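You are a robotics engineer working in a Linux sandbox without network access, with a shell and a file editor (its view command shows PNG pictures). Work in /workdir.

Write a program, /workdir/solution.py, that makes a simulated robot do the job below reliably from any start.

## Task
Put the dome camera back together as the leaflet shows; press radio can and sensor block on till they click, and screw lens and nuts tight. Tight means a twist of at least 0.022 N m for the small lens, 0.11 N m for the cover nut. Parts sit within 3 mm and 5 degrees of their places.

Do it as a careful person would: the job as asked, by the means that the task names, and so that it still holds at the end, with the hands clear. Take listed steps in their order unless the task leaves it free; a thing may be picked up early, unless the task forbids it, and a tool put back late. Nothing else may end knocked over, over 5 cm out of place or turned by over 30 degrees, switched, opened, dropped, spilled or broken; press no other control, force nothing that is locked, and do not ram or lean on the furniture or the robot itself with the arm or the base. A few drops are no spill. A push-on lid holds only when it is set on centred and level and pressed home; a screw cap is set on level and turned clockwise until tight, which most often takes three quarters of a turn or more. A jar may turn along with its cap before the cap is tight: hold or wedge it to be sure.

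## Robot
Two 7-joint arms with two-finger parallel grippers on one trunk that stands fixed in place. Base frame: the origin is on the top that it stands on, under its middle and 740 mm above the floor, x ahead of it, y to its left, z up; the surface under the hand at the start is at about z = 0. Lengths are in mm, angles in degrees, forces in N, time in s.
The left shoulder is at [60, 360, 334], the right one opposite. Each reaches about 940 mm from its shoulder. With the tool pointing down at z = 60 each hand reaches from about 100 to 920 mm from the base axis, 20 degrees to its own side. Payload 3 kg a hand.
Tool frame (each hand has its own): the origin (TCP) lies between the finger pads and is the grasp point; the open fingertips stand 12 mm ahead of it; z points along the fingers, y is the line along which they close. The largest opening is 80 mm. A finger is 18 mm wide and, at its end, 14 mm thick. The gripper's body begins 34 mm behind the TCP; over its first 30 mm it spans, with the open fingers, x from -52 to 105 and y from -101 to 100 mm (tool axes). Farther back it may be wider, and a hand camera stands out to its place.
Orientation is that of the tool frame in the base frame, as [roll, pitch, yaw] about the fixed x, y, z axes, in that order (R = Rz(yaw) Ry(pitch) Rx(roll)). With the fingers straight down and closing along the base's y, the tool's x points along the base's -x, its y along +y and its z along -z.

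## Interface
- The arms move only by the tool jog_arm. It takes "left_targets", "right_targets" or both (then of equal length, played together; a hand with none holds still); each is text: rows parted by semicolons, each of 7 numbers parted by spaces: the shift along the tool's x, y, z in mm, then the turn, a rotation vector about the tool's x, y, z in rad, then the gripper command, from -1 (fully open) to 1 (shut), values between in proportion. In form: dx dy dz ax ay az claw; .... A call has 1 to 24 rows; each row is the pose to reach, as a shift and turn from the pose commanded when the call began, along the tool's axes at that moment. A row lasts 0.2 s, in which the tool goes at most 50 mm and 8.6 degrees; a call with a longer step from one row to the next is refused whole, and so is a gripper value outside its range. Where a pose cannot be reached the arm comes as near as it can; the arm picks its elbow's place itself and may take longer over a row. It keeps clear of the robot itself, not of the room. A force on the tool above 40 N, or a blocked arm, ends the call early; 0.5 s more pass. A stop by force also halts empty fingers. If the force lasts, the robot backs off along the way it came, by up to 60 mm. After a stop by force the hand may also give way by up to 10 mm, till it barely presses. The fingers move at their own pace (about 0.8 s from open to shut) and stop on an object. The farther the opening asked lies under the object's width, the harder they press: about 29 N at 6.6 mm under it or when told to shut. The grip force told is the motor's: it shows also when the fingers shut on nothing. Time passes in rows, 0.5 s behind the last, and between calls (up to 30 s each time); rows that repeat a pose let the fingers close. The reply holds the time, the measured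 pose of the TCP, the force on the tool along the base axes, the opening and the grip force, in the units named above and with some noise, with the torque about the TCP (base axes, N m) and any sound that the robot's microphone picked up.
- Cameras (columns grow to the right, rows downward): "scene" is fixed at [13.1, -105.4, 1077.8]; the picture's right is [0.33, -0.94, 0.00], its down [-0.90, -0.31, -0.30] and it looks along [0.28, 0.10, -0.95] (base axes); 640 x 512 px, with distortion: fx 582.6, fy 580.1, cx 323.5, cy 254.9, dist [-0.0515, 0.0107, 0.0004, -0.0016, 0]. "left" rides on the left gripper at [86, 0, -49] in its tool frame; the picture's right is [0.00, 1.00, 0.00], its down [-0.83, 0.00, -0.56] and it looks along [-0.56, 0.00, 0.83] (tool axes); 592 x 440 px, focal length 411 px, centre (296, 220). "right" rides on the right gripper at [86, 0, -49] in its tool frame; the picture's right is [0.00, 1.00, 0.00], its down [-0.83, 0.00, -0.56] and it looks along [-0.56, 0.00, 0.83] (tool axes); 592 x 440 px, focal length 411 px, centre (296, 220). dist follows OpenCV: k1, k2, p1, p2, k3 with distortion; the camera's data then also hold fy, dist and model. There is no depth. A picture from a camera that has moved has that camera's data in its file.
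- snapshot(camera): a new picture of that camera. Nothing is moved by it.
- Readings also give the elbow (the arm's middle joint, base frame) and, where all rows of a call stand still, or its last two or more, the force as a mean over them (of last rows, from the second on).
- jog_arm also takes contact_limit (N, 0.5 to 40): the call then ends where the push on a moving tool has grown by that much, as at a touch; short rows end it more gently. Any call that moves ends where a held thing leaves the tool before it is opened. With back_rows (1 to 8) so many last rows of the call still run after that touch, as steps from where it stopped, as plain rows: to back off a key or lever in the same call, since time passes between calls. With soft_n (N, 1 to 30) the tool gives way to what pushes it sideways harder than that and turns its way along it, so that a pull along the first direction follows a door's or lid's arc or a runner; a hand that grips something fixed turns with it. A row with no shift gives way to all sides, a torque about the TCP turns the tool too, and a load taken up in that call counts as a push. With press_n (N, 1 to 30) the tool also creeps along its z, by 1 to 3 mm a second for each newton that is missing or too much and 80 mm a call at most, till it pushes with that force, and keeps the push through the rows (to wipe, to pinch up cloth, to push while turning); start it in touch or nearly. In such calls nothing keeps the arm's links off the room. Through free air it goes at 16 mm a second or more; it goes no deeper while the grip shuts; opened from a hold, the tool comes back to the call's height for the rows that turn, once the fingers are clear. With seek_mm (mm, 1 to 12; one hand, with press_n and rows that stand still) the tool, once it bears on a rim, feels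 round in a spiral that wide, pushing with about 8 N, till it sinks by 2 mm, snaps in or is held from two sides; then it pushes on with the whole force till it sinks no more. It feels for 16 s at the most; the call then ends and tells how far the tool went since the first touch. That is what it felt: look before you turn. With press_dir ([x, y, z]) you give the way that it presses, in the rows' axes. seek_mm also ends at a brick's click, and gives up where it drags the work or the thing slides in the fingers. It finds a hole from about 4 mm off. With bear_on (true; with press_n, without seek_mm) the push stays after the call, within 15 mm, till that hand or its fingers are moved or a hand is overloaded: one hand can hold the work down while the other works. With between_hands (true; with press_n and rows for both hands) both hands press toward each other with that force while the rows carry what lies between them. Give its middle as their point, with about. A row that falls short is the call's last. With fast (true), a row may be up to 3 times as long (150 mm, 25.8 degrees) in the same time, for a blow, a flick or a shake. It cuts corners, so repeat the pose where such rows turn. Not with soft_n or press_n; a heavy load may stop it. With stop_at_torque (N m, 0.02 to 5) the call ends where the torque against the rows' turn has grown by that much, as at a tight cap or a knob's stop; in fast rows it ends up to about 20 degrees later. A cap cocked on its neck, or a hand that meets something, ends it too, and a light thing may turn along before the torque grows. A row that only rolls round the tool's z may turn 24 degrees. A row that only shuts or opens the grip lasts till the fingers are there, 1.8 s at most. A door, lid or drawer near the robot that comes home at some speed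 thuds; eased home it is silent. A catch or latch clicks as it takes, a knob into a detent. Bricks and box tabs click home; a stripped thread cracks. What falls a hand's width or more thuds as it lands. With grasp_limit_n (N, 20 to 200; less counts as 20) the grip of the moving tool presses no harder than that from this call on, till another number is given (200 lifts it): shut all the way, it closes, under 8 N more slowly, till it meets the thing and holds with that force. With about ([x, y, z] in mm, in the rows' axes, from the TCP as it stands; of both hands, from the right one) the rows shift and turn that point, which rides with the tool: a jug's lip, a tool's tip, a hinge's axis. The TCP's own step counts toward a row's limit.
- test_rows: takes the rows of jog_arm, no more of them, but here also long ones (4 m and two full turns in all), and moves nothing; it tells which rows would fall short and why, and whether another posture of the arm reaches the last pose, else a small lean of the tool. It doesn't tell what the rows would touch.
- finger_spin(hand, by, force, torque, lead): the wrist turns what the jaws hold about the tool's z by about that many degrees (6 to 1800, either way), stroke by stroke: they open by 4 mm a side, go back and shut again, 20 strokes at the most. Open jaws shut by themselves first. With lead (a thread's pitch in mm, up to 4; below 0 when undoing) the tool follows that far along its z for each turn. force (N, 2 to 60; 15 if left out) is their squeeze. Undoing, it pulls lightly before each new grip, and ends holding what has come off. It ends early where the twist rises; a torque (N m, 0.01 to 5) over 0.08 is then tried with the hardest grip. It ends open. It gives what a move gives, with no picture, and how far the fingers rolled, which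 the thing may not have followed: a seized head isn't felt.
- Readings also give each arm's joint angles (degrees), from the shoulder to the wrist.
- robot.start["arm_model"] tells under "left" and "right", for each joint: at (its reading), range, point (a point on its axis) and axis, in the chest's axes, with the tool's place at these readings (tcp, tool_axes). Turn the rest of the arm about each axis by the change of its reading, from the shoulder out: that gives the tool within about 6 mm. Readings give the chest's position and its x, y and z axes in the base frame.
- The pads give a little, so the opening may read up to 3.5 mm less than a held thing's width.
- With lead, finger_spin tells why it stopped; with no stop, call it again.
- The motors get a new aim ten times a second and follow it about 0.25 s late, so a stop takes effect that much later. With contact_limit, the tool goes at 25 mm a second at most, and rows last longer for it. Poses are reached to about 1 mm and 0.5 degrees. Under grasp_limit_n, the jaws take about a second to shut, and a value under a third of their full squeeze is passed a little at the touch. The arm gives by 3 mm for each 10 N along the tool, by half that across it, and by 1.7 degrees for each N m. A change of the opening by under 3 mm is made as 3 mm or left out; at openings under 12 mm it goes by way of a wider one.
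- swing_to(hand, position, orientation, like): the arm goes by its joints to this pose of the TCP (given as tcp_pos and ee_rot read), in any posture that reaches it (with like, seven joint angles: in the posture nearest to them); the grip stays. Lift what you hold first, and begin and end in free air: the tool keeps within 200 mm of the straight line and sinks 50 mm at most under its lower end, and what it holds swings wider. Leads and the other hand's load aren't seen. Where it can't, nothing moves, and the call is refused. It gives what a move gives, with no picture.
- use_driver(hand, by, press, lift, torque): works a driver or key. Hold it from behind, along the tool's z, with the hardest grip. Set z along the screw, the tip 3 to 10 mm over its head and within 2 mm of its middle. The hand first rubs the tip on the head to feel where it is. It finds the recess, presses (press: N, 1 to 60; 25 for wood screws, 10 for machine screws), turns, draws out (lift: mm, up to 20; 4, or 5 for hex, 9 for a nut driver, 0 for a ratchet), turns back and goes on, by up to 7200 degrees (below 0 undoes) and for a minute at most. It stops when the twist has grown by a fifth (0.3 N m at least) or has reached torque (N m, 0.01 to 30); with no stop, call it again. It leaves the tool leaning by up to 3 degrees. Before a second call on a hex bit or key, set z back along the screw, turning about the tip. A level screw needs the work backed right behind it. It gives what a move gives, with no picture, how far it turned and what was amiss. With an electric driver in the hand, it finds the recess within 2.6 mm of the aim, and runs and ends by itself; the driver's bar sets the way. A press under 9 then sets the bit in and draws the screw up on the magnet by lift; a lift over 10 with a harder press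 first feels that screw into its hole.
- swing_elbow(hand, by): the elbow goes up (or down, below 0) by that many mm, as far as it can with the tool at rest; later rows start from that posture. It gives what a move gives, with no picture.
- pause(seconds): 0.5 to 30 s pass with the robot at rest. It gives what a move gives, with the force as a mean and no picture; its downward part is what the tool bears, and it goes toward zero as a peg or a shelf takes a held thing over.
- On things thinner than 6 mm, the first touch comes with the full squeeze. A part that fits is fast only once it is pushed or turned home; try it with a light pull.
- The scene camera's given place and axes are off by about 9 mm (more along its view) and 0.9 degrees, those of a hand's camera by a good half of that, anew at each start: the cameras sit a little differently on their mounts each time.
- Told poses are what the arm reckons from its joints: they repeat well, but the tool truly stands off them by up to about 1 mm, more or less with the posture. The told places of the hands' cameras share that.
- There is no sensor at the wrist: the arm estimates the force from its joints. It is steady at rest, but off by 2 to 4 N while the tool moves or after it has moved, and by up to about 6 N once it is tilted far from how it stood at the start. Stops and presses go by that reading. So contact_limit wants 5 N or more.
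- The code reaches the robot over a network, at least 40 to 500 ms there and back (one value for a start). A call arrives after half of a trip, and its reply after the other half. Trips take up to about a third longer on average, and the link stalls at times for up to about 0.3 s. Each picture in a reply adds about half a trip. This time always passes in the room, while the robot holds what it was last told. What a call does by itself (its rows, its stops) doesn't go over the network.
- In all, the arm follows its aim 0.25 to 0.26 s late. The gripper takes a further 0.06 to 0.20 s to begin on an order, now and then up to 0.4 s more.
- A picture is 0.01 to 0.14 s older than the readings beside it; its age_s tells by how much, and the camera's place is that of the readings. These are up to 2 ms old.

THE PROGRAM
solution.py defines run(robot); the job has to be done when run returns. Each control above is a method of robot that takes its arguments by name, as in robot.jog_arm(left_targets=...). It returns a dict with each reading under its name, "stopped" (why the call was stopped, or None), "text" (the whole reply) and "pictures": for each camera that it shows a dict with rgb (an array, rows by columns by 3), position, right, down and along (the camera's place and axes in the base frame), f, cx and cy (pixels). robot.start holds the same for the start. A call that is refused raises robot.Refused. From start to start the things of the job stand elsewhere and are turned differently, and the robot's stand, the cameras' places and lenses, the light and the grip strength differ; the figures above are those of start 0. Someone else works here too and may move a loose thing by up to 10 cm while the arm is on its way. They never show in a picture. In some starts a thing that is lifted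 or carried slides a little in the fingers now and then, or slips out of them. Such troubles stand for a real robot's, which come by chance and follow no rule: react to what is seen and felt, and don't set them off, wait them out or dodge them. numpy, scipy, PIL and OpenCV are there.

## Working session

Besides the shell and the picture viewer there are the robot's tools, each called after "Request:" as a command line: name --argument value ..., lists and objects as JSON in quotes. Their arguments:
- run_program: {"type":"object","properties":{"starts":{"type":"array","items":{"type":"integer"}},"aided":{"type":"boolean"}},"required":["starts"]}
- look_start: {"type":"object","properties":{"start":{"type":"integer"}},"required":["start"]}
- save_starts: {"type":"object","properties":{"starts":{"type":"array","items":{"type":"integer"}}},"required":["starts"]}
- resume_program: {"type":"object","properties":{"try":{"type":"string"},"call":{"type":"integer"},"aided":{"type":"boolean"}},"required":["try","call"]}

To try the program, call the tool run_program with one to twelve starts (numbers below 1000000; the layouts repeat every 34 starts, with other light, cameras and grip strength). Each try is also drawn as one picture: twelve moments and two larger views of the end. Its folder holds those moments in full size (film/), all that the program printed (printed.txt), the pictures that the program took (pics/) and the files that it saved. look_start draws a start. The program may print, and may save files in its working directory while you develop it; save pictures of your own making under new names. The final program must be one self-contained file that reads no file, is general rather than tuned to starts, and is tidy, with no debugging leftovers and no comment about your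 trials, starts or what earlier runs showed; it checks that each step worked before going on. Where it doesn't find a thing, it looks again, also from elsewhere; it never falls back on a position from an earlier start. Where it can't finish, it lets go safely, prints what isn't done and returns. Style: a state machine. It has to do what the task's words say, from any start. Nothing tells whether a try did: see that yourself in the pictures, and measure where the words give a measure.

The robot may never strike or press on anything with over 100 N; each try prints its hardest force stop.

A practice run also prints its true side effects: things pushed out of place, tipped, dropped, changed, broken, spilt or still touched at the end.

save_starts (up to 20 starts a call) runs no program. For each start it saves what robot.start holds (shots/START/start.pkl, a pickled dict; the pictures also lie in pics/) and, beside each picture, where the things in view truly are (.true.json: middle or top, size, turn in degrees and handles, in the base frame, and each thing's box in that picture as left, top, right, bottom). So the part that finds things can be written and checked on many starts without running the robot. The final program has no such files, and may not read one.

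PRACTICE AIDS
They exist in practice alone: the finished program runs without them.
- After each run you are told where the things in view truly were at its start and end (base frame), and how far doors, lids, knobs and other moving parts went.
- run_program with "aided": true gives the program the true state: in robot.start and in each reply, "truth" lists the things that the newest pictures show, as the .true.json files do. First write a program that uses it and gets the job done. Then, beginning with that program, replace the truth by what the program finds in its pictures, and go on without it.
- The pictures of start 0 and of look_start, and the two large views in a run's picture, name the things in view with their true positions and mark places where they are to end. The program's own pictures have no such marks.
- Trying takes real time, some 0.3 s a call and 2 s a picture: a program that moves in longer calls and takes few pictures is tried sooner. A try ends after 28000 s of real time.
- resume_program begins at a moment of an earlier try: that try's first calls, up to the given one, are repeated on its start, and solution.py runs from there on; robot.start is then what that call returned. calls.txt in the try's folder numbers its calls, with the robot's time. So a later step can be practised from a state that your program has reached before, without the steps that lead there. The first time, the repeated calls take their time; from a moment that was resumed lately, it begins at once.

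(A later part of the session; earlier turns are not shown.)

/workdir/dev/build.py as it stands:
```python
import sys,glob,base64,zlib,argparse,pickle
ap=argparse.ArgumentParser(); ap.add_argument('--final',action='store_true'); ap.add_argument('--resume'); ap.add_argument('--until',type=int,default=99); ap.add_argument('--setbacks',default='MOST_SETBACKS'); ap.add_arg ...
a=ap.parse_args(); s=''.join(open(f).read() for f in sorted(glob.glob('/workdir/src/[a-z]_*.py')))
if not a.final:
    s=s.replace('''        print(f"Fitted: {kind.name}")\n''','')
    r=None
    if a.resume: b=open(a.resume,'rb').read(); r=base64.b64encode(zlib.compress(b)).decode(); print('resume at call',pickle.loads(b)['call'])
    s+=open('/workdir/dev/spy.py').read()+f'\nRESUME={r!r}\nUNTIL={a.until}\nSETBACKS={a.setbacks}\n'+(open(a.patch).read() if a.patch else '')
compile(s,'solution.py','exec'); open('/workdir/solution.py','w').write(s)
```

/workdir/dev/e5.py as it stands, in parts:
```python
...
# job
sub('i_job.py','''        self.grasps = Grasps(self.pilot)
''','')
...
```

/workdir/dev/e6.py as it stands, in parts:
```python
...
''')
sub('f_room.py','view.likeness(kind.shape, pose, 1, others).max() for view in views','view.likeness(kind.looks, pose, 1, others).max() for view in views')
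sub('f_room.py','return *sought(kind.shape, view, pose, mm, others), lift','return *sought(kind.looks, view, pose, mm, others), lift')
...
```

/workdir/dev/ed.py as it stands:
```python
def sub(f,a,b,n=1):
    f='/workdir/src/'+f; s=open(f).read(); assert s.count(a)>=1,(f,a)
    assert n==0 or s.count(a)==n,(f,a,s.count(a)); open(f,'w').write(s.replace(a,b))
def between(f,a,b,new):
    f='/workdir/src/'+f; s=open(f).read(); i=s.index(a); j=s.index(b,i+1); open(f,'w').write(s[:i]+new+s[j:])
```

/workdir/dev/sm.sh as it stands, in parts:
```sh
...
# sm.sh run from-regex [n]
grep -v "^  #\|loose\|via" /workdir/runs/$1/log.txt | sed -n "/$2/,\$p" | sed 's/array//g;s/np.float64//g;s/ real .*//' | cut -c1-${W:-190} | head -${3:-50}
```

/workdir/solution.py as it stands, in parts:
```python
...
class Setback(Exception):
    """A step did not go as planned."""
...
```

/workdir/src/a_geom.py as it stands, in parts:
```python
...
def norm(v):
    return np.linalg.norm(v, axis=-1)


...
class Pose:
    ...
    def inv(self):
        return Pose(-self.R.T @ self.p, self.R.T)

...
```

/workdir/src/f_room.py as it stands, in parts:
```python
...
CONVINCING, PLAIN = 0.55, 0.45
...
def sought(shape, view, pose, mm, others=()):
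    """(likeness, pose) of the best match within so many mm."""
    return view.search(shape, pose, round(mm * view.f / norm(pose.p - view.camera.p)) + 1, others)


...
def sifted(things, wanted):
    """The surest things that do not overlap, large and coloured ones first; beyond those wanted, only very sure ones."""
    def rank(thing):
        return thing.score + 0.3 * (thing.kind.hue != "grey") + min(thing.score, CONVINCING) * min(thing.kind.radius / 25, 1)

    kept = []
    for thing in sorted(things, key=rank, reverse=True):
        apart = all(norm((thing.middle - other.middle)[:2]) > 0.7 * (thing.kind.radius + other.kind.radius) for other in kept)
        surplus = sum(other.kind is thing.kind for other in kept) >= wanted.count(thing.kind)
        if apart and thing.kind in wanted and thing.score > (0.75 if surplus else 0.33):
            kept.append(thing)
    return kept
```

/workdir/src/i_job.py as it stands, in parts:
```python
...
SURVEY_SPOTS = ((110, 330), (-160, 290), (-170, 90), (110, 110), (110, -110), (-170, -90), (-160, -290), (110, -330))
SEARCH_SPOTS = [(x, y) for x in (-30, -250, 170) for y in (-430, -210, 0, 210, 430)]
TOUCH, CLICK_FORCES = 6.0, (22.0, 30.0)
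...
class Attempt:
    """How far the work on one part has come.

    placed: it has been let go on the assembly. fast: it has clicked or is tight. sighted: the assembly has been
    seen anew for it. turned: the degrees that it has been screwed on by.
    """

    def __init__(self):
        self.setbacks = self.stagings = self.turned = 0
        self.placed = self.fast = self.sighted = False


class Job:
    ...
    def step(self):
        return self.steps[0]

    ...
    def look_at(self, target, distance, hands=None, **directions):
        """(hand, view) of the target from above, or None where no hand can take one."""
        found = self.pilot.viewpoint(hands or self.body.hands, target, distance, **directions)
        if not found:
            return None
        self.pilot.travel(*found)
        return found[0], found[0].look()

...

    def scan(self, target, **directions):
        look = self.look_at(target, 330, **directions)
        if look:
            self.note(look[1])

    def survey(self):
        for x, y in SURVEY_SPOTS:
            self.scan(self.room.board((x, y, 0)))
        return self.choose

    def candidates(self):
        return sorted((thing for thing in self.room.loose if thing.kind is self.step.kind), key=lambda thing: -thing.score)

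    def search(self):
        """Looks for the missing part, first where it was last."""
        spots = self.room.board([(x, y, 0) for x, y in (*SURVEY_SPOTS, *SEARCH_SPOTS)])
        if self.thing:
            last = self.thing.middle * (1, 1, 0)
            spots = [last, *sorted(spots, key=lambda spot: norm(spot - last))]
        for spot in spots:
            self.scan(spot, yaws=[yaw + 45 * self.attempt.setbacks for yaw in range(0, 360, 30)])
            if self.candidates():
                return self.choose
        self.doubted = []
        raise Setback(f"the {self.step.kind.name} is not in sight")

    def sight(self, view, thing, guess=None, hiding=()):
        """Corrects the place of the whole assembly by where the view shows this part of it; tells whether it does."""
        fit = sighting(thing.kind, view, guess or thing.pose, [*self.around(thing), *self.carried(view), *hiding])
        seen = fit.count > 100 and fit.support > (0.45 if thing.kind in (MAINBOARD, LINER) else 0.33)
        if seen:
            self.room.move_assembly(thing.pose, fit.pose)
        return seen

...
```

```bash
cd /workdir/dev; cat > /tmp/e.py <<'EOF'
from ed import *
F='i_job.py'
between(F,'''    def search(self):''','''    def sight(self''','''    def search(self):
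        """Looks for the missing part where it was last seen for sure, and goes on from spot to spot."""
        spots = self.attempt.unsearched
        if self.thing and self.thing.score >= CONVINCING:
            last = self.room.board.inv()(self.thing.middle)[:2]
            spots[:] = [last, *sorted(spots, key=lambda spot: norm(spot - last))]
        while spots:
            self.scan(spots.pop(0), yaws=[yaw + 45 * self.attempt.setbacks for yaw in range(0, 360, 30)])
            if self.candidates():
                return self.choose
        self.attempt.unsearched, self.doubted = list(SEARCH_SPOTS), []
        raise Setback(f"the {self.step.kind.name} is not in sight")

''')
sub(F,'''    def scan(self, target, **directions):
        look = self.look_at(target, 330, **directions)''','''    def scan(self, spot, **directions):
        look = self.look_at(self.room.board((*spot, 0)), 330, **directions)''')
sub(F,'''        for x, y in SURVEY_SPOTS:
            self.scan(self.room.board((x, y, 0)))''','''        for spot in SURVEY_SPOTS:
            self.scan(spot)''')
sub(F,'''SEARCH_SPOTS = [(x, y) for x in (-30, -250, 170) for y in (-430, -210, 0, 210, 430)]''','''SEARCH_SPOTS = (*SURVEY_SPOTS, *product((-30, -250, 170), (-430, -210, 0, 210, 430)))''')
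sub(F,'''        self.placed = self.fast = self.sighted = False
''','''        self.placed = self.fast = self.sighted = False
        self.unsearched = list(SEARCH_SPOTS)
''')
sub(F,'''turned: the degrees that it has been screwed on by.''','''turned: the degrees that it has been screwed on by. unsearched: where it has yet to be sought.''')
sub('f_room.py','(0.75 if surplus else 0.33)','(0.75 if surplus else 0.39 if thing.kind.hue == "grey" else 0.3)')
EOF
PYTHONPATH=. python3 /tmp/e.py; python3 build.py; rm -rf ../src_old6; cp -r ../src ../src_old6; grep -n "import" ../src/a_geom.py; python3 -m pyflakes ../solution.py 2>&1 | head
```

```text
1:import math
2:from copy import copy
3:from functools import cached_property
4:from itertools import product
6:import cv2
7:import numpy as np
8:from scipy.spatial.transform import Rotation
python3.13: No module named pyflakes
```

Request:
run_program --starts '[5,28,26,19,0,11,6,13]' --aided true

```text
start 5: the program ran to its end; ended at 1523 s after 799 calls; force stops 0; side effects: none; picture: runs/028_start5/film.png
truly, at the start (base frame, mm): power board middle [174.0, -254.0, 12.0], turned -28.0 degrees; desiccant block middle [194.0, 157.0, 14.0], turned 32.0 degrees; small loudspeaker middle [478.0, 19.0, 14.0], turned 49.0 degrees; brass spacer middle [160.0, 222.0, 10.0], turned 36.0 degrees; brass spacer middle [228.0, 112.0, 18.0], turned -27.0 degrees; brass spacer middle [269.0, 299.0, 18.0], turned -94.0 degrees; camera mainboard middle [339.0, 200.0, 20.0], turned -90.0 degrees; infrared ring middle [245.0, -190.0, 18.0], turned -90.0 degrees; lens hood middle [310.0, -190.0, 13.0], turned -90.0 degrees; black liner middle [427.0, -97.0, 20.0], turned 80.0 degrees; clear bubble middle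 [470.0, -200.0, 27.0], turned -90.0 degrees; dome cover middle [385.0, -345.0, 30.0], turned -90.0 degrees; radio can middle [403.0, 36.0, 14.0], turned 99.0 degrees; sensor block middle [494.0, 155.0, 19.0], turned -175.0 degrees; small lens middle [448.0, 257.0, 17.0], turned -153.0 degrees; cover nut middle [181.0, -125.0, 10.0], turned -104.0 degrees
truly, at the end (base frame, mm): infrared ring middle [299.0, -55.0, 56.0], turned -60.0 degrees; lens hood middle [299.0, -55.0, 63.0], turned -99.0 degrees; black liner middle [299.0, -55.0, 47.0], turned 105.0 degrees; clear bubble middle [299.0, -55.0, 70.0], turned -60.0 degrees; dome cover middle [300.0, -55.0, 44.0], turned -90.0 degrees; small lens middle [299.0, -55.0, 62.0], turned 118.0 degrees; cover nut middle [265.0, -105.0, 63.0], turned -155.0 degrees; cover nut middle [265.0, -5.0, 63.0], turned 45.0 degrees; cover nut middle [361.0, -55.0, 63.0], turned -127.0 degrees
Setback in pick power board : the fingers did not close on the power board
Setback in align cover nut : the cover nut does not sit in the fingers as it should
Setback in align cover nut : the cover nut does not sit in the fingers as it should
done 18, calls 797, pics 112, clock 1523, real 3220

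start 28: the program ran to its end; ended at 1937 s after 1020 calls; force stops 0; side effects: none; picture: runs/028_start28/film.png
truly, at the start (base frame, mm): power board middle [166.0, 90.0, 11.0], turned -130.0 degrees; desiccant block middle [281.0, 96.0, 14.0], turned 24.0 degrees; small loudspeaker middle [437.0, -96.0, 14.0], turned 44.0 degrees; brass spacer middle [196.0, 145.0, 18.0], turned -23.0 degrees; brass spacer middle [160.0, 227.0, 10.0], turned -6.0 degrees; brass spacer middle [233.0, 294.0, 18.0], turned -145.0 degrees; camera mainboard middle [339.0, 200.0, 20.0], turned -90.0 degrees; infrared ring middle [245.0, -190.0, 18.0], turned -90.0 degrees; lens hood middle [524.0, -318.0, 11.0], turned 133.0 degrees; black liner middle [354.0, -256.0, 20.0], turned -154.0 degrees; clear bubble middle [470.0, -200.0, 27.0], turned -90.0 degrees; dome cover middle [378.0, -417.0, 30.0], turned 133.0 degrees; radio can middle [461.0, -46.0, 14.0], turned -46.0 degrees; sensor block middle [387.0, 54.0, 19.0], turned 112.0 degrees; small lens middle [502.0, 166.0, 17.0], turned 72.0 degrees; cover nut middle [292.0, 49.0, 15.0], turned 17.0 degrees
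truly, at the end (base frame, mm): infrared ring middle [301.0, -55.0, 56.0], turned -62.0 degrees; lens hood middle [301.0, -55.0, 63.0], turned 100.0 degrees; black liner middle [302.0, -55.0, 47.0], turned 166.0 degrees; clear bubble middle [301.0, -56.0, 70.0], turned -77.0 degrees; dome cover middle [300.0, -55.0, 44.0], turned -91.0 degrees; small lens middle [300.0, -55.0, 62.0], turned 59.0 degrees; cover nut middle [266.0, -5.0, 63.0], turned -7.0 degrees; cover nut middle [361.0, -56.0, 63.0], turned -90.0 degrees; cover nut middle [265.0, -105.0, 63.0], turned 156.0 degrees
done 18, calls 1020, pics 164, clock 1937, real 3729

start 26: the program ran to its end; ended at 2184 s after 1060 calls; force stops 0; side effects: none; picture: runs/028_start26/film.png
truly, at the start (base frame, mm): power board middle [186.0, 184.0, 14.0], turned -46.0 degrees; desiccant block middle [171.0, -40.0, 9.0], turned 6.0 degrees; small loudspeaker middle [429.0, -78.0, 14.0], turned -112.0 degrees; brass spacer middle [271.0, -1.0, 18.0], turned -164.0 degrees; brass spacer middle [182.0, -80.0, 10.0], turned 27.0 degrees; brass spacer middle [256.0, 212.0, 18.0], turned -72.0 degrees; camera mainboard middle [339.0, 100.0, 20.0], turned -90.0 degrees; infrared ring middle [245.0, -290.0, 18.0], turned -90.0 degrees; lens hood middle [310.0, -290.0, 13.0], turned -90.0 degrees; black liner middle [337.0, -29.0, 20.0], turned -97.0 degrees; clear bubble middle [435.0, -148.0, 27.0], turned -70.0 degrees; dome cover middle [401.0, -480.0, 30.0], turned -52.0 degrees; radio can middle [492.0, 4.0, 14.0], turned 55.0 degrees; sensor block middle [400.0, -24.0, 19.0], turned 16.0 degrees; small lens middle [432.0, 179.0, 17.0], turned -178.0 degrees; cover nut middle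 [201.0, -354.0, 15.0], turned -93.0 degrees
truly, at the end (base frame, mm): camera mainboard middle [308.0, -154.0, 39.0], turned -89.0 degrees; infrared ring middle [299.0, -154.0, 56.0], turned -89.0 degrees; lens hood middle [298.0, -154.0, 63.0], turned -102.0 degrees; black liner middle [299.0, -154.0, 47.0], turned -81.0 degrees; clear bubble middle [299.0, -154.0, 70.0], turned -84.0 degrees; dome cover middle [298.0, -154.0, 44.0], turned -89.0 degrees; small lens middle [299.0, -154.0, 62.0], turned 110.0 degrees; cover nut middle [360.0, -153.0, 63.0], turned 175.0 degrees; cover nut middle [264.0, -204.0, 63.0], turned -145.0 degrees; cover nut middle [263.0, -104.0, 63.0], turned 148.0 degrees
Setback in calibrate loudspeaker : the left camera's views of the dome base disagree
Setback in calibrate loudspeaker : the left camera's views of the dome base disagree
Setback in calibrate loudspeaker : the left camera's views of the dome base disagree
Setback in pick cover nut : the left hand was stopped: out of reach
done 18, calls 1060, pics 157, clock 2183, real 3931

start 19: the program ran to its end; ended at 2756 s after 1539 calls; force stops 0; side effects: none; picture: runs/028_start19/film.png
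truly, at the start (base frame, mm): power board middle [177.0, 191.0, 12.0], turned -7.0 degrees; desiccant block middle [173.0, -94.0, 6.0], turned -28.0 degrees; small loudspeaker middle [382.0, 58.0, 14.0], turned -31.0 degrees; brass spacer middle [250.0, 176.0, 18.0], turned 6.0 degrees; brass spacer middle [170.0, -19.0, 6.0], turned -86.0 degrees; brass spacer middle [250.0, 294.0, 18.0], turned 36.0 degrees; camera mainboard middle [339.0, 200.0, 20.0], turned -90.0 degrees; infrared ring middle [245.0, -190.0, 18.0], turned -90.0 degrees; lens hood middle [310.0, -190.0, 13.0], turned -90.0 degrees; black liner middle [459.0, -203.0, 20.0], turned 97.0 degrees; clear bubble middle [467.0, -85.0, 27.0], turned -73.0 degrees; dome cover middle [436.0, -415.0, 30.0], turned -166.0 degrees; radio can middle [337.0, 93.0, 14.0], turned 140.0 degrees; sensor block middle [492.0, 64.0, 19.0], turned -49.0 degrees; small lens middle [440.0, 288.0, 17.0], turned 102.0 degrees; cover nut middle [191.0, -147.0, 15.0], turned 52.0 degrees
truly, at the end (base frame, mm): infrared ring middle [300.0, -55.0, 56.0], turned -59.0 degrees; lens hood middle [300.0, -55.0, 63.0], turned -72.0 degrees; black liner middle [300.0, -55.0, 47.0], turned 113.0 degrees; clear bubble middle [300.0, -55.0, 70.0], turned -54.0 degrees; dome cover middle [300.0, -56.0, 44.0], turned -90.0 degrees; small lens middle [300.0, -55.0, 62.0], turned 15.0 degrees; cover nut middle [361.0, -55.0, 63.0], turned 62.0 degrees; cover nut middle [265.0, -6.0, 63.0], turned -25.0 degrees; cover nut middle [170.0, -342.0, 10.0], turned -91.0 degrees; dome base middle [300.0, -55.0, 38.0], turned -90.0 degrees; green kit board middle [355.0, -55.0, 10.0], turned -90.0 degrees
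Setback in inspect cover nut : the right arm finds no free way
Setback in inspect cover nut : the right arm finds no free way
Setback in inspect cover nut : the right arm finds no free way
Setback in inspect cover nut : the right arm finds no free way
Setback in unblock cover nut : no grasp fits the cover nut
Setback in search cover nut : the cover nut is not in sight
Setback in unblock cover nut : no grasp fits the cover nut
Setback in search cover nut : the cover nut is not in sight
Setback in unblock cover nut : no grasp fits the cover nut
Setback in unblock cover nut : no grasp fits the cover nut
done 17, calls 1539, pics 296, clock 2756, real 4541

start 0: the program ran to its end; ended at 1658 s after 828 calls; force stops 1, the hardest at 40 N; side effects: none; picture: runs/028_start0/film.png
truly, at the start (base frame, mm): power board middle [230.0, 241.0, 17.0], turned -82.0 degrees; desiccant block middle [184.0, 299.0, 12.0], turned -134.0 degrees; small loudspeaker middle [429.0, 120.0, 14.0], turned -167.0 degrees; brass spacer middle [302.0, 171.0, 18.0], turned 96.0 degrees; brass spacer middle [167.0, 206.0, 10.0], turned -107.0 degrees; brass spacer middle [211.0, 405.0, 18.0], turned -118.0 degrees; camera mainboard middle [339.0, 300.0, 20.0], turned -90.0 degrees; infrared ring middle [245.0, -90.0, 18.0], turned -90.0 degrees; lens hood middle [323.0, -125.0, 13.0], turned -152.0 degrees; black liner middle [385.0, -100.0, 20.0], turned -90.0 degrees; clear bubble middle [470.0, -100.0, 27.0], turned -90.0 degrees; dome cover middle [419.0, -295.0, 30.0], turned 45.0 degrees; radio can middle [501.0, 24.0, 14.0], turned -3.0 degrees; sensor block middle [487.0, 196.0, 19.0], turned -16.0 degrees; small lens middle [397.0, 387.0, 17.0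], turned 159.0 degrees; cover nut middle [127.0, -86.0, 7.0], turned -65.0 degrees
truly, at the end (base frame, mm): infrared ring middle [299.0, 49.0, 56.0], turned -61.0 degrees; lens hood middle [299.0, 49.0, 63.0], turned -131.0 degrees; black liner middle [299.0, 50.0, 47.0], turned -65.0 degrees; clear bubble middle [299.0, 49.0, 70.0], turned -111.0 degrees; dome cover middle [299.0, 49.0, 44.0], turned -92.0 degrees; small lens middle [299.0, 49.0, 62.0], turned 136.0 degrees; cover nut middle [360.0, 47.0, 63.0], turned 16.0 degrees; cover nut middle [262.0, 0.0, 63.0], turned 102.0 degrees; cover nut middle [266.0, 100.0, 63.0], turned -143.0 degrees
Setback in carry sensor block : the left arm was stopped: stopped (left hand): the held thing left the tool; the commanded pose is now the mea
done 18, calls 828, pics 114, clock 1658, real 3547

start 11: the program ran to its end; ended at 1747 s after 909 calls; force stops 0; side effects: none; picture: runs/028_start11/film.png
truly, at the start (base frame, mm): power board middle [157.0, 242.0, 7.0], turned 13.0 degrees; desiccant block middle [112.0, -87.0, 6.0], turned -127.0 degrees; small loudspeaker middle [416.0, -19.0, 14.0], turned -70.0 degrees; brass spacer middle [176.0, 123.0, 6.0], turned -86.0 degrees; brass spacer middle [306.0, 167.0, 18.0], turned 96.0 degrees; brass spacer middle [255.0, 341.0, 18.0], turned 42.0 degrees; camera mainboard middle [339.0, 250.0, 20.0], turned -90.0 degrees; infrared ring middle [245.0, -140.0, 18.0], turned -90.0 degrees; lens hood middle [526.0, -255.0, 10.0], turned -109.0 degrees; black liner middle [385.0, -150.0, 20.0], turned -90.0 degrees; clear bubble middle [470.0, -150.0, 27.0], turned -90.0 degrees; dome cover middle [417.0, -387.0, 30.0], turned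 -86.0 degrees; radio can middle [473.0, 169.0, 14.0], turned 65.0 degrees; sensor block middle [427.0, 90.0, 19.0], turned -146.0 degrees; small lens middle [490.0, 254.0, 17.0], turned 57.0 degrees; cover nut middle [101.0, -235.0, 7.0], turned 32.0 degrees
truly, at the end (base frame, mm): infrared ring middle [299.0, -6.0, 56.0], turned -60.0 degrees; lens hood middle [300.0, -6.0, 63.0], turned 109.0 degrees; black liner middle [300.0, -6.0, 47.0], turned -52.0 degrees; clear bubble middle [300.0, -6.0, 70.0], turned -90.0 degrees; dome cover middle [300.0, -6.0, 44.0], turned -90.0 degrees; small lens middle [300.0, -6.0, 62.0], turned -16.0 degrees; cover nut middle [361.0, -6.0, 63.0], turned 29.0 degrees; cover nut middle [265.0, 44.0, 63.0], turned -171.0 degrees; cover nut middle [264.0, -55.0, 63.0], turned 153.0 degrees
done 18, calls 909, pics 125, clock 1746, real 3483

start 6: the program ran to its end; ended at 1749 s after 882 calls; force stops 1, the hardest at 40 N; side effects: none; picture: runs/028_start6/film.png
truly, at the start (base frame, mm): power board middle [174.0, -73.0, 12.0], turned -27.0 degrees; desiccant block middle [146.0, 75.0, 6.0], turned -138.0 degrees; small loudspeaker middle [482.0, 36.0, 14.0], turned 105.0 degrees; brass spacer middle [174.0, -125.0, 6.0], turned 92.0 degrees; brass spacer middle [222.0, 75.0, 18.0], turned 50.0 degrees; brass spacer middle [280.0, 254.0, 18.0], turned -126.0 degrees; camera mainboard middle [339.0, 150.0, 20.0], turned -90.0 degrees; infrared ring middle [245.0, -240.0, 18.0], turned -90.0 degrees; lens hood middle [323.0, -265.0, 13.0], turned -25.0 degrees; black liner middle [355.0, 17.0, 20.0], turned 91.0 degrees; clear bubble middle [481.0, -112.0, 27.0], turned 97.0 degrees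; dome cover middle [457.0, -423.0, 30.0], turned -12.0 degrees; radio can middle [484.0, -221.0, 14.0], turned 87.0 degrees; sensor block middle [432.0, -179.0, 19.0], turned -3.0 degrees; small lens middle [478.0, 150.0, 17.0], turned -38.0 degrees; cover nut middle [220.0, -320.0, 15.0], turned 85.0 degrees
truly, at the end (base frame, mm): camera mainboard middle [312.0, -104.0, 39.0], turned -91.0 degrees; infrared ring middle [303.0, -104.0, 56.0], turned -60.0 degrees; lens hood middle [303.0, -104.0, 63.0], turned -18.0 degrees; black liner middle [303.0, -104.0, 47.0], turned 90.0 degrees; clear bubble middle [303.0, -104.0, 70.0], turned 96.0 degrees; dome cover middle [303.0, -103.0, 44.0], turned -91.0 degrees; small lens middle [303.0, -104.0, 62.0], turned -52.0 degrees; cover nut middle [267.0, -153.0, 63.0], turned 163.0 degrees; cover nut middle [269.0, -53.0, 63.0], turned -107.0 degrees; cover nut middle [364.0, -104.0, 63.0], turned 93.0 degrees
Setback in pick loudspeaker : the fingers did not close on the loudspeaker
done 18, calls 881, pics 120, clock 1749, real 3455

start 13: the program ran to its end; ended at 553 s after 264 calls; force stops 0; side effects: none; picture: runs/028_start13/film.png
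truly, at the start (base frame, mm): power board middle [146.0, 262.0, 7.0], turned -100.0 degrees; desiccant block middle [137.0, -203.0, 6.0], turned 165.0 degrees; small loudspeaker middle [473.0, -2.0, 14.0], turned -172.0 degrees; brass spacer middle [109.0, 141.0, 10.0], turned -51.0 degrees; brass spacer middle [178.0, -16.0, 10.0], turned 26.0 degrees; brass spacer middle [317.0, 296.0, 18.0], turned -89.0 degrees; camera mainboard middle [339.0, 200.0, 20.0], turned -90.0 degrees; infrared ring middle [245.0, -190.0, 18.0], turned -90.0 degrees; lens hood middle [310.0, -190.0, 13.0], turned -90.0 degrees; black liner middle [386.0, -183.0, 20.0], turned 0.0 degrees; clear bubble middle [347.0, 82.0, 27.0], turned -91.0 degrees; dome cover middle [469.0, -387.0, 30.0], turned 58.0 degrees; radio can middle [479.0, 68.0, 14.0], turned -72.0 degrees; sensor block middle [427.0, -20.0, 19.0], turned -93.0 degrees; small lens middle [494.0, 278.0, 17.0], turned -109.0 degrees; cover nut middle [257.0, -313.0, 15.0], turned 19.0 degrees
truly, at the end (base frame, mm): power board middle [146.0, 262.0, 7.0], turned -100.0 degrees; brass spacer middle [317.0, 296.0, 18.0], turned -89.0 degrees; camera mainboard middle [339.0, 200.0, 20.0], turned -90.0 degrees; dome cover middle [469.0, -387.0, 30.0], turned 58.0 degrees; radio can middle [479.0, 68.0, 14.0], turned -72.0 degrees; sensor block middle [427.0, -20.0, 19.0], turned -93.0 degrees; small lens middle [494.0, 278.0, 17.0], turned -109.0 degrees; cover nut middle [66.0, -238.0, 7.0], turned 95.0 degrees; cover nut middle [276.0, -450.0, 15.0], turned -60.0 degrees; green kit board middle [355.0, -55.0, 10.0], turned -90.0 degrees
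Setback in approach power board : the right hand was stopped: out of reach
Setback in approach power board : the right hand was stopped: out of reach
Setback in approach power board : the right hand was stopped: out of reach
Setback in approach power board : the right hand was stopped: out of reach
Setback in approach power board : the right hand was stopped: out of reach
Setback in approach power board : the right hand was stopped: out of reach
Setback in approach power board : the right hand was stopped: out of reach
Setback in approach power board : the right hand was stopped: out of reach
Setback in pick power board : the fingers met something beside the power board
Setback in approach power board : the right hand was stopped: out of reach
done 2, calls 229, pics 39, clock 553, real 777
```

```bash
cd /workdir/dev; grep -n "" ../runs/028_start13/log.txt | grep -v "loose \[" | sed -n '/CHOOSE \[power/,$p' | cut -c1-260 | sed 's/array//g;s/np.float64//g' | head -70
```

```text
187:CHOOSE [power board] real 445
188:INSPECT [power board] real 445
189:   via [ 61.   8.  -3. 145.  -2.  48.  28.] from [ 61.  19.  -0. 134.   1.  26.  61.] to [ 62.   3.  -6. 160.  -3.  65.  -2.]
190:  #132 279.9 swing l  p[269.2  39.8 106.2] r[168.8, -17.5, 151.2] F[0.1, -1.7, 1.6] T[0.28, -0.17, -0.01] g79.8/0.0 
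191:  #133 281.2 swing l  p[244.8  76.7 105.1] r[168.8, -24.9, 144.4] F[1.2, -1.6, -0.8] T[0.39, 0.13, 0.1] g79.8/0.0 
192:  #134 282.7 swing l  p[180.9 203.7 100.1] r[-179.9, -48.1, 120.0] F[0.2, 0.1, 2.1] T[-0.06, -0.32, -0.05] g79.8/0.1 
193:  #135 284.1 pause l {'seconds': 0.5} p[180.5 203.9 100.1] r[-180.0, -48.2, 120.1] F[0.3, -0.3, 2.3] T[0.03, -0.33, 0.02] g79.8/0.1 
194:  PIC v029
195:  identify power board 1 [146.57 262.98   0.  ] y80.0 t0.0 1.23
196:  recognised True power board [146.57 262.98   0.  ] y80.0 t0.0 1.23
197:  plan ('right', False, 263, (19.0), 146, ([150.28, 262.33,  18.03]), ([-0.49,  0.09, -0.87]), 81, ([ 451.37, -102.49,   26.03]), ([ 0.25, -0.43, -0.87]))
198:APPROACH [power board] real 460
199:  #137 292.2 swing l  p[276.7 209.4 840.7] r[-179.8, 35.0, 145.3] F[1.3, -1.0, -1.5] T[0.04, -0.04, 0.08] g79.8/0.1 
200:  !! swing_to it found no way there; nothing moved
201:  #138 295.5 swing r  p[391.6 156.3 488.4] r[-173.4, 9.6, -72.1] F[-0.7, 2.0, 1.4] T[-0.12, -0.26, 0.11] g79.8/0.2 
202:  !! swing_to it found no way there; nothing moved
203:  #139 297.5 swing r  p[308.2 244.6 267.5] r[178.2, 14.3, -39.8] F[-2.2, -0.8, 2.3] T[0.05, -0.31, 0.09] g79.8/0.1 
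204:  !! swing_to it found no way there; nothing moved
205:  #140 299.1 swing r  p[235.7 261.5 172. ] r[177.3, 21.3, -24.7] F[-3.7, -0.8, 0.7] T[0.13, -0.41, 0.07] g79.8/0.0 
206:  !! swing_to it found no way there; nothing moved
207:  #141 300.8 jog_a r  p[159.3 262.1 102.2] r[179.7, 29.3, -11.3] F[-2.5, 1.7, 2.0] T[-0.2, -0.41, 0.16] g79.8/0.0 {'right hand out of reach, approached as far as the arm can': "row 3 (row 3: the arm would meet the robot's body; short by 12.0 mm and 2.0 deg
208:  SETBACK the right hand was stopped: out of reach
209:RECOVER [power board] real 473
210:CHOOSE [power board] real 473
211:INSPECT [power board] real 473
212:  #142 304.5 swing r  p[ 277.1 -208.7  840. ] r[179.8, 35.0, -145.2] F[-1.5, 1.3, 0.9] T[-0.09, -0.12, -0.07] g79.8/0.2 
213:  #143 307.6 swing l  p[180.6 205.2 100.5] r[179.9, -48.0, 120.1] F[1.9, -0.6, 2.1] T[0.15, -0.14, 0.05] g79.8/0.0 
214:  #144 308.9 pause l {'seconds': 0.5} p[181.1 205.3 100.2] r[179.9, -48.0, 120.1] F[2.5, -0.4, 2.3] T[0.08, -0.08, 0.14] g79.8/0.0 
215:  PIC v030
216:  identify power board 1 [146.37 262.84   0.  ] y80.1 t0.0 1.25
217:  recognised True power board [146.37 262.84   0.  ] y80.1 t0.0 1.25
218:  plan ('right', False, 274, (19.0), 158, ([150.08, 262.19,  18.03]), ([-0.49,  0.09, -0.87]), 81, ([ 451.37, -102.49,   26.03]), ([ 0.25, -0.43, -0.87]))
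219:APPROACH [power board] real 485
220:  #146 316.8 swing l  p[276.5 209.3 839.8] r[-179.9, 34.9, 145.2] F[2.4, -2.5, -2.0] T[0.13, 0.06, 0.06] g79.8/0.1 
221:  !! swing_to it found no way there; nothing moved
222:  #147 319.6 swing r  p[354.6 158.6 538.7] r[-177.4, 21.0, -66.5] F[-4.3, 0.9, 1.7] T[-0.19, -0.59, -0.12] g79.8/0.1 
223:  !! swing_to it found no way there; nothing moved
224:  #148 321.6 swing r  p[274.5 259.1 319.8] r[179.7, 24.6, -36.5] F[-2.7, -0.2, 0.9] T[-0.03, -0.34, 0.07] g79.8/0.0 
225:  !! swing_to it found no way there; nothing moved
226:  #149 323.3 swing r  p[216.8 274.6 205.9] r[179.5, 27.4, -22.9] F[-3.7, 0.0, 0.8] T[-0.03, -0.32, -0.01] g79.8/0.1 
227:  !! swing_to it found no way there; nothing moved
228:  #150 325.3 jog_a r  p[159.2 263.7 110.6] r[179.8, 29.6, -12.0] F[-4.3, 2.3, -0.1] T[-0.16, -0.35, 0.16] g79.8/0.1 {'right hand out of reach, approached as far as the arm can': "row 4 (row 4: the arm would meet the robot's body; short by 19.0 mm and 2.0 d
229:  SETBACK the right hand was stopped: out of reach
230:RECOVER [power board] real 500
231:CHOOSE [power board] real 500
232:INSPECT [power board] real 500
233:  #151 330.0 swing r  p[ 278.2 -207.   838.9] r[179.7, 35.0, -145.0] F[-1.7, 1.0, 2.0] T[-0.07, -0.12, -0.06] g79.8/0.1 
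234:  #152 333.1 swing l  p[181.  204.9 100.2] r[179.8, -48.0, 120.1] F[0.0, -0.4, 0.9] T[0.11, -0.11, -0.03] g79.8/0.1 
235:  #153 334.5 pause l {'seconds': 0.5} p[181.  205.  100.2] r[179.8, -47.9, 120.1] F[0.2, -0.3, 0.8] T[0.1, -0.11, -0.02] g79.8/0.1 
236:  PIC v031
237:  identify power board 1 [146.35 262.94   0.  ] y80.0 t0.0 1.23
238:  recognised True power board [146.35 262.94   0.  ] y80.0 t0.0 1.23
239:  plan ('right', False, 300, (19.0), 183, ([150.06, 262.29,  18.03]), ([-0.49,  0.09, -0.87]), 81, ([ 451.37, -102.49,   26.03]), ([ 0.25, -0.43, -0.87]))
240:APPROACH [power board] real 517
241:  #155 342.8 swing l  p[277.1 210.  840.2] r[179.9, 35.0, 145.0] F[-0.5, -2.1, -1.3] T[0.09, -0.03, 0.05] g79.8/0.2 
242:  !! swing_to it found no way there; nothing moved
243:  #156 346.4 swing r  p[431.5 142.1 425.6] r[-172.0, -1.3, -77.5] F[-3.4, 2.0, 0.0] T[-0.26, -0.35, -0.02] g79.8/0.1 
244:  !! swing_to it found no way there; nothing moved
245:  #157 348.4 swing r  p[329.6 223.2 203.3] r[174.8, 5.8, -41.9] F[-2.1, -0.7, -2.2] T[0.23, -0.24, 0.16] g79.8/0.0 
246:  !! swing_to it found no way there; nothing moved
247:  #158 350.2 swing r  p[244.4 247.2 130.5] r[174.2, 17.0, -25.7] F[-3.5, 1.0, 0.2] T[-0.04, -0.41, 0.08] g79.8/0.1 
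248:  !! swing_to it found no way there; nothing moved
249:  #159 352.1 jog_a r  p[157.9 260.4  97.7] r[179.0, 29.0, -11.8] F[-3.8, 0.7, 0.5] T[0.07, -0.4, 0.13] g79.8/0.1 {'right hand out of reach, approached as far as the arm can': "row 3 (row 3: the arm would meet the robot's body; short by 9.0 mm and 2.0 degre
250:  SETBACK the right hand was stopped: out of reach
251:RECOVER [power board] real 535
252:CHOOSE [power board] real 535
253:INSPECT [power board] real 535
254:  #160 356.0 swing r  p[ 277.1 -207.7  840.1] r[179.9, 34.9, -145.1] F[-1.9, 2.5, 1.5] T[-0.19, -0.18, -0.28] g79.8/0.1 
255:  #161 359.2 swing l  p[180.5 205.5 100. ] r[180.0, -48.0, 120.0] F[-0.1, -0.5, -0.1] T[0.17, -0.15, 0.01] g79.8/0.1 
256:  #162 360.6 pause l {'seconds': 0.5} p[180.8 205.2 100.1] r[180.0, -48.0, 120.0] F[0.1, -0.8, 0.3] T[0.16, -0.16, 0.0] g79.8/0.0 
```

```bash
cd /workdir/dev; grep -v "^  #\|PIC\|via" ../runs/028_start26/log.txt | head -30 | cut -c1-200; echo; grep -B12 -A3 "SETBACK the left hand was stopped: out" ../runs/028_start26/log.txt | cut -c1-330 | sed 's/array//g;s/np.float64//g'
```

```text
WAKE [loudspeaker] real 0
LOCATE [loudspeaker] real 4
  base 0.7830042243003845 [ 295.56 -132.95    8.  ]
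CALIBRATE [loudspeaker] real 7
  cal [ 88.92  -2.39 -54.82] [-0.02  0.05  0.03] [ 299.06 -159.09    9.8 ] y0.1 t0.0 0.38
  SETBACK the left camera's views of the dome base disagree
RECOVER [loudspeaker] real 55
WAKE [loudspeaker] real 55
LOCATE [loudspeaker] real 63
  base 0.783111035823822 [ 295.56 -132.95    8.  ]
CALIBRATE [loudspeaker] real 65
  cal [ 89.76  -2.23 -53.84] [ 0.04 -0.03 -0.12] [ 299.12 -158.18    9.51] y0.3 t0.0 0.39
  SETBACK the left camera's views of the dome base disagree
RECOVER [loudspeaker] real 122
WAKE [loudspeaker] real 122
LOCATE [loudspeaker] real 129
  base 0.7826258540153503 [ 295.56 -132.95    8.  ]
CALIBRATE [loudspeaker] real 131
  cal [ 89.76  -2.51 -53.55] [-0.09  0.03 -0.17] [ 299.41 -157.55    9.37] y0.2 t0.0 0.42
  SETBACK the left camera's views of the dome base disagree
RECOVER [loudspeaker] real 180
WAKE [loudspeaker] real 180
LOCATE [loudspeaker] real 187
  base 0.7826661467552185 [ 295.56 -132.95    8.  ]
CALIBRATE [loudspeaker] real 189
  cal [ 91.34  -2.83 -51.64] [-0.11 -0.1  -0.4 ] [ 299.05 -155.8     8.96] y0.4 t0.0 0.73
CALIBRATE [loudspeaker] real 245
  cal [ 90.9   -2.93 -57.64] [-0.82 -0.49  0.01] [ 299.23 -155.59    8.29] y0.1 t0.0 0.73
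SURVEY [loudspeaker] real 305
  loose [('blalin', 337, -31, 0, 1.53), ('senblo', 400, -25, 0, 1.17), ('maimai', 329, 99, 0, 0.96), ('braspa', 254, 210, 0, 1.16), ('braspa', 271, -3, 0, 1.11), ('loulou', 430, -79, 0, 0.98), ('radca

  recognised True cover nut [ 182.5  -230.92    9.74] y-112.3 t90.0 0.65
  plan ('left', False, 382, (19.8), 117, ([ 178.  , -231.05,   20.74]), ([ 0.,  0., -1.]), 5, ([441.26,  -2.52,  28.75]), ([ 0., -0., -1.]))
APPROACH [cover nut] real 3131
  #941 1902.8 jog_a l  p[ 186.4 -226.1  114.2] r[-179.9, 0.0, 25.4] F[-0.5, 0.1, 1.4] T[0.0, -0.02, -0.21] g79.9/0.0 
  #942 1904.3 swing l  p[ 177.3 -231.4  113.9] r[-179.9, -0.1, 1.6] F[-0.5, -1.3, 1.6] T[0.19, 0.04, -0.05] g79.9/0.0 
  #943 1905.7 pause l {'seconds': 0.5} p[ 177.3 -231.4  114. ] r[-179.9, -0.1, 1.8] F[-0.5, -1.3, 1.6] T[0.18, 0.05, -0.05] g79.9/0.1 
  PIC v145
  recognised True cover nut [ 182.44 -230.83    9.74] y-112.3 t90.0 0.49
  plan ('left', False, 380, (19.8), 116, ([ 177.94, -230.96,   20.74]), ([ 0.,  0., -1.]), 5, ([441.26,  -2.52,  28.75]), ([-0.,  0., -1.]))
PICK [cover nut] real 3144
  #945 1910.2 jog_a l  p[ 178.1 -231.2  113.6] r[-180.0, 0.2, 1.8] F[-1.2, -1.2, 1.0] T[0.2, 0.0, -0.26] g29.9/0.1 
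  #946 1912.1 jog_a l  p[ 178.1 -231.3   54.2] r[-180.0, 0.2, 1.8] F[0.2, 0.1, 1.0] T[0.1, 0.1, -0.19] g29.9/0.0 {'left hand out of reach, approached as far as the arm can': "row 5 (row 5: the arm would meet the robot's body; short by 8.0 mm and 0.0 degrees)"}
  SETBACK the left hand was stopped: out of reach
RECOVER [cover nut] real 3149
  #947 1913.1 jog_a l  p[ 178.1 -231.3   54.5] r[-180.0, 0.2, 1.8] F[0.2, 0.0, 0.9] T[0.11, 0.11, -0.19] g29.9/0.1 
  #948 1914.6 jog_a l  p[ 177.9 -231.5   66.1] r[-180.0, 0.2, 1.8] F[-1.7, -1.7, 0.3] T[0.21, -0.08, -0.23] g29.9/0.1 
```

```bash
cd /workdir/dev; cat ../src/b_arm.py; cat p_self.py; head -c 1500 ../runs/028_start13/calls.txt; ls ../runs/028_start13 | head -20; grep -n "KEEP_OUT" ../src/*.py
```

```text
# ---------------------------------------------------------------- arm model

UPPER_ARM, FOREARM, ELBOW_STEP, WRIST_STEP, HAND_LENGTH = 316.0, 384.0, 82.5, 88.0, 207.0
FINGERTIP = 12.0

# Balls (x, y, z, radius) that cover the gripper's body and the wrist, in tool axes.
HAND_BALLS = np.vstack([
    np.c_[grid([-9, 9], np.linspace(-89, 89, 12), [-47]), np.full(24, 13.5)],
    np.c_[grid([0], np.linspace(-78, 78, 7), [-76]), np.full(7, 26.0)],
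    np.c_[grid([-42], [-10, 10], [-52, -72]), np.full(4, 13.0)],
    np.c_[grid([0], [-68, 68], [-130]), np.full(2, 30.0)],
    [[91, 0, -70, 20], [84, 0, -56, 8], [70, 0, -76, 14], [50, 0, -88, 14],
     [0, 0, -138, 47], [0, 0, -192, 48], [0, 0, -242, 48]]])


def finger_balls(gap):
    """Balls that cover both fingers at this opening, in tool axes."""
    rows = [(4, 8.5, 3.6), (10, 8.5, 3.6), (4, 2, 4), (11, 2, 4), (5, -6, 5), (13, -6, 5),
            (6, -16, 6), (16, -16, 6), (7, -27, 7), (19, -27, 7)]
    return np.array([(x * (9.5 - r), side * (gap / 2 + y), z, r)
                     for y, z, r in rows for x in (-1, 0, 1) for side in (-1, 1)])


def signed_angle(axis, a, b):
    return np.degrees(np.arctan2(dot(np.cross(a, b), axis), dot(a, b)))


class Arm:
    """Forward and closed-form inverse kinematics of one arm, and the balls that cover it."""

    def __init__(self, model, chest):
        self.at = np.array(model["at"], float)
        self.range = np.array(model["range"], float)
        self.points = chest(model["point"])
        self.axes = unit(np.array(model["axis"]) @ chest.R.T)
        self.tool = chest * Pose(model["tcp"], Rotation.from_matrix(np.array(model["tool_axes"]).T).as_matrix())
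        self.shoulder = self.points[0]
        self.side = float(np.sign(self.axes[0, 2]))
        self.zero = self.at - self._angles(list(self.axes), self.tool.R[:, 0])

    @staticmethod
    def _angles(axes, tool_x):
        chain = [X, *axes, tool_x]
        return np.stack([signed_angle(chain[i + 1], chain[i], chain[i + 2]) for i in range(7)], -1)

    def frames(self, q):
        """Joint points, joint axes, TCP and tool axes for each row of joint angles."""
        change = np.radians(np.atleast_2d(q) - self.at)
        R, t = np.tile(np.eye(3), (len(change), 1, 1)), np.zeros((len(change), 3))
        points, axes = [], []
        for i in range(7):
            points.append(R @ self.points[i] + t)
            axes.append(R @ self.axes[i])
            R = R @ Rotation.from_rotvec(change[:, i, None] * self.axes[i]).as_matrix()
            t = points[-1] - R @ self.points[i]
        return np.stack(points, 1), np.stack(axes, 1), R @ self.tool.p + t, R @ self.tool.R

    def pose(self, q):
        _, _, p, R = self.frames(q)
        return Pose(p[0], R[0])

    def postures(self, pose, margin=4.0):
        """Joint angles that reach the pose, spread over the arm's redundancy."""
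        along = pose.R[:, 2]
        hub = pose.p - HAND_LENGTH * along
        first = unit(np.cross(along, np.cross(hub - self.shoulder, along)))
        swivel = np.radians(np.r_[0.01, 3:360:6.0])[:, None]
        out = np.cos(swivel) * first + np.sin(swivel) * np.cross(along, first)
        out = np.vstack([out, out])
        branch = np.repeat([1.0, -1.0], len(swivel))
        reach = hub - WRIST_STEP * out - self.shoulder
        span, w, wrist_axis = norm(reach), unit(reach), np.cross(out, along)
        a, b = math.hypot(UPPER_ARM, ELBOW_STEP), math.hypot(FOREARM, ELBOW_STEP)
        with np.errstate(invalid="ignore", divide="ignore"):
            alpha = np.arccos((a * a + span ** 2 - b * b) / (2 * a * span)) + math.atan(ELBOW_STEP / UPPER_ARM)
            beta = np.arccos((b * b + span ** 2 - a * a) / (2 * b * span)) + math.atan(ELBOW_STEP / FOREARM)
            lean = dot(w, wrist_axis)
            e1 = unit(wrist_axis - lean[:, None] * w)
            c = -lean / np.tan(beta) / np.sqrt(1 - lean ** 2)
            m = c[:, None] * e1 + (branch * np.sqrt(1 - c * c))[:, None] * np.cross(w, e1)
        upper = np.cos(alpha)[:, None] * w - np.sin(alpha)[:, None] * m
        fore = np.cos(beta)[:, None] * w + np.sin(beta)[:, None] * m
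        found = []
        for flip in (1, -1):
            axes = [self.side * Z, flip * unit(np.cross(Z, upper)), self.side * upper, np.cross(w, m),
                    self.side * fore, wrist_axis, self.side * along]
            middle = self.range.mean(1)
            found.append(middle + wrap(self._angles(axes, pose.R[:, 0]) + self.zero - middle))
        q = np.vstack(found)
        q = q[np.isfinite(q).all(1)]
        return q[self.slack(q) >= margin]

    def slack(self, q):
        """Degrees left to the nearest joint stop."""
        return np.minimum(q - self.range[:, 0], self.range[:, 1] - q).min(-1)

    def balls(self, q, carried=HAND_BALLS):
        """Centres and radii of balls over the trunk end, the forearm and what rides on the tool."""
        P, W, tcp, R = self.frames(q)
        shoulder, elbow, wrist = P[:, 0], P[:, 3], P[:, 4]
        upper, fore, aside = self.side * W[:, 2], self.side * W[:, 4], self.side * W[:, 5]
        bar = unit(np.cross(fore, np.cross(aside, fore)))
        links = [(shoulder - drop * Z, 60) for drop in (300, 265, 235, 205, 170, 125, 70)]
        links += [(shoulder + s * W[:, 1], 58) for s in (-62, 0, 62)]
        links += [(shoulder + s * upper, 58) for s in (70, 130, 190, 250)]
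        links += [(elbow + s * W[:, 3], 55) for s in (-56, 0, 56)]
        links += [(wrist - s * fore + t * bar, r) for s, t, r in
                  ((300, 0, 57), (235, 0, 56), (180, 45, 44), (130, 75, 36), (75, 85, 34), (0, 75, 50), (0, 0, 52))]
        centres = np.concatenate([np.stack([c for c, _ in links], 1),
                                  tcp[:, None] + carried[:, :3] @ R.transpose(0, 2, 1)], 1)
        return centres, np.r_[[r for _, r in links], carried[:, 3]]


TRUNK_END, FOREARM_END = slice(0, 12), slice(19, None)
def run(robot):
    _N['model'] = robot.start['arm_model']; J = _N['job'] = Job(robot)
    st = J.wake
    while st != J.choose: st = st()
    rng = np.random.default_rng(int(abs(J.room.board.p[1])*100)); D = []; P = J.pilot
    def rec(hand, kind):
        L = J.body.reading; why = ' '.join(str(v) for k, v in L.items() if 'out of reach' in k)
        D.append((hand.name, kind, hand.q, J.body.other(hand).q, hand.gap, why)); pickle.dump((_N['model'], L['chest position'], L['chest axes'], D), open('self.pkl', 'wb')); return why
    for hand, own in ((1,1),(0,1),(0,0),(1,0)):
      hand = J.body.hands[hand]; S = (hand if own else J.body.other(hand)).arm.shoulder; n = 0
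      for k in range(400):
        if n >= (22 if own else 9) or time.time()-_N['t0'] > 1500: break
        az = rng.uniform(-50, 85)*-np.sign(S[1]); u = turn(Z, az) @ X
        R = pointing_down(rng.uniform(0, 360), rng.choice([0, 0, 0, 12, 24, -12, 36]))
        start = P.above(Pose(S*(1,1,0) + u*rng.uniform(250, 300), R), outfit(30))
        q = hand.arm.postures(start, 10)
        if not len(q): continue
        q = q[P.leeway(hand, q, outfit(80)).min(1) > 10]
        tw = np.abs(q[:, 4]) > 100; q = q[tw if own and rng.random() < 0.6 else ~tw]
        if not len(q): continue
        q = q[np.argsort(np.abs(wrap(q[:, 4], 180)) + 0.3*np.abs(q[:, 2]))[:10]]; q = q[rng.integers(len(q))]
        try:
            P.travel(hand, q); hand.grip(30); n += 1; rec(hand, own)
            z = rng.choice([22, 22, 40, 70]); down = hand.pose.shifted((z - hand.pose.p[2])*Z)
            def free(p): return J.room.clearance(placed_balls(p, outfit(30)[len(HAND_BALLS):])) > 2 and J.room.clearance(placed_balls(p, HAND_BALLS[(p(HAND_BALLS[:, :3]) - S)[:, :2].__pow__(2).sum(1) > 130**2])) > 2
            while down.p[2] < 100 and not all(free(down.shifted(-d*u)) for d in range(0, 121, 10)): down = down.shifted(10*Z)
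            path = [hand.pose, down]; hand.move(down, 20)
            if not rec(hand, own):
                for d in (40, 80, 120):
                    hand.move(down.shifted(-d*u), 8, contact_limit=15) if 0 else hand.move(down.shifted(-d*u), 8)
                    if rec(hand, own): break
                hand.move(down, 30)
            hand.move(path[0], 30)
        except Setback as e: log('SETBACK', e)
    print(len(D), sum('body' in d[-1] for d in D))
1 2.2 s swing_to
2 3.4 s jog_arm
3 5.5 s swing_to
4 5.9 s snapshot
5 8.2 s swing_to
6 11.2 s swing_to
7 12.5 s pause
8 12.9 s snapshot
9 15.4 s swing_to
10 16.7 s pause
11 17.0 s snapshot
12 20.1 s swing_to
13 21.4 s pause
14 21.8 s snapshot
15 26.2 s swing_to
16 27.6 s pause
17 28.0 s snapshot
18 32.4 s swing_to
19 33.7 s pause
20 34.0 s snapshot
21 39.3 s swing_to
22 40.7 s pause
23 41.0 s snapshot
24 48.6 s swing_to
25 51.2 s swing_to
26 52.5 s pause
27 52.9 s snapshot
28 55.1 s swing_to
29 56.4 s pause
30 56.7 s snapshot
31 59.7 s swing_to
32 61.0 s pause
33 61.3 s snapshot
34 66.1 s swing_to
35 67.5 s pause
36 67.8 s snapshot
37 71.4 s swing_to
38 72.8 s pause
39 73.2 s snapshot
40 78.0 s swing_to
41 79.4 s pause
42 79.7 s snapshot
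43 87.5 s swing_to
44 90.3 s swing_to
45 91.7 s pause
46 92.1 s snapshot
47 100.5 s swing_to
48 101.9 s pause
49 102.2 s snapshot
50 110.4 s swing_to
51 111.7 s pause
52 112.0 s snapshot
53 120.1 s swing_to
54 121.4 s pause
55 121.7 s snapshot
56 132.0 s swing_to
57 134.4 s swing_to
58 135.7 s pause
59 136.0 s snapshot
60 146.2 s swing_to
61 147.6 s pause
62 147.8 s snapshot
63 156.2 s swing_to
64 157.5 s pause
65 157.9 s snapshot
66 166.2 s swing_to
67 167.6 s pause
68 167.9 s snapshot
69 178.8 s swing_to
70 180.2 s pause
71 180.5 s snapshot
72 184.6 s swing_to
73 185.9 s pause
74 186.3 s snapshot
75 188.4 s jog_arm
76 189.8 s jog_arm
77 191.5 s jog_arm
78 192.9 s jog_arm
79 194.3 s pause
80 195.6 s jog_arm
81 197.0 s jog_arm
82 198.4 s jog_acalls.txt
film
film.png
log.txt
pics
printed.txt
solution.py
state00.pkl
state01.pkl
state02.pkl
v001.pkl
v002.pkl
v003.pkl
v004.pkl
v005.pkl
v006.pkl
v007.pkl
v008.pkl
v009.pkl
v010.pkl
../src/f_room.py:11:KEEP_OUT = [Round(103.5, 0, 400, at=(60, y)) for y in (-360, 360)]
../src/h_plan.py:264:        room = np.minimum(distance_to(KEEP_OUT, centres), centres @ up - (thing.pose(kind.skin) @ up).min()) - balls[:, 3]
```

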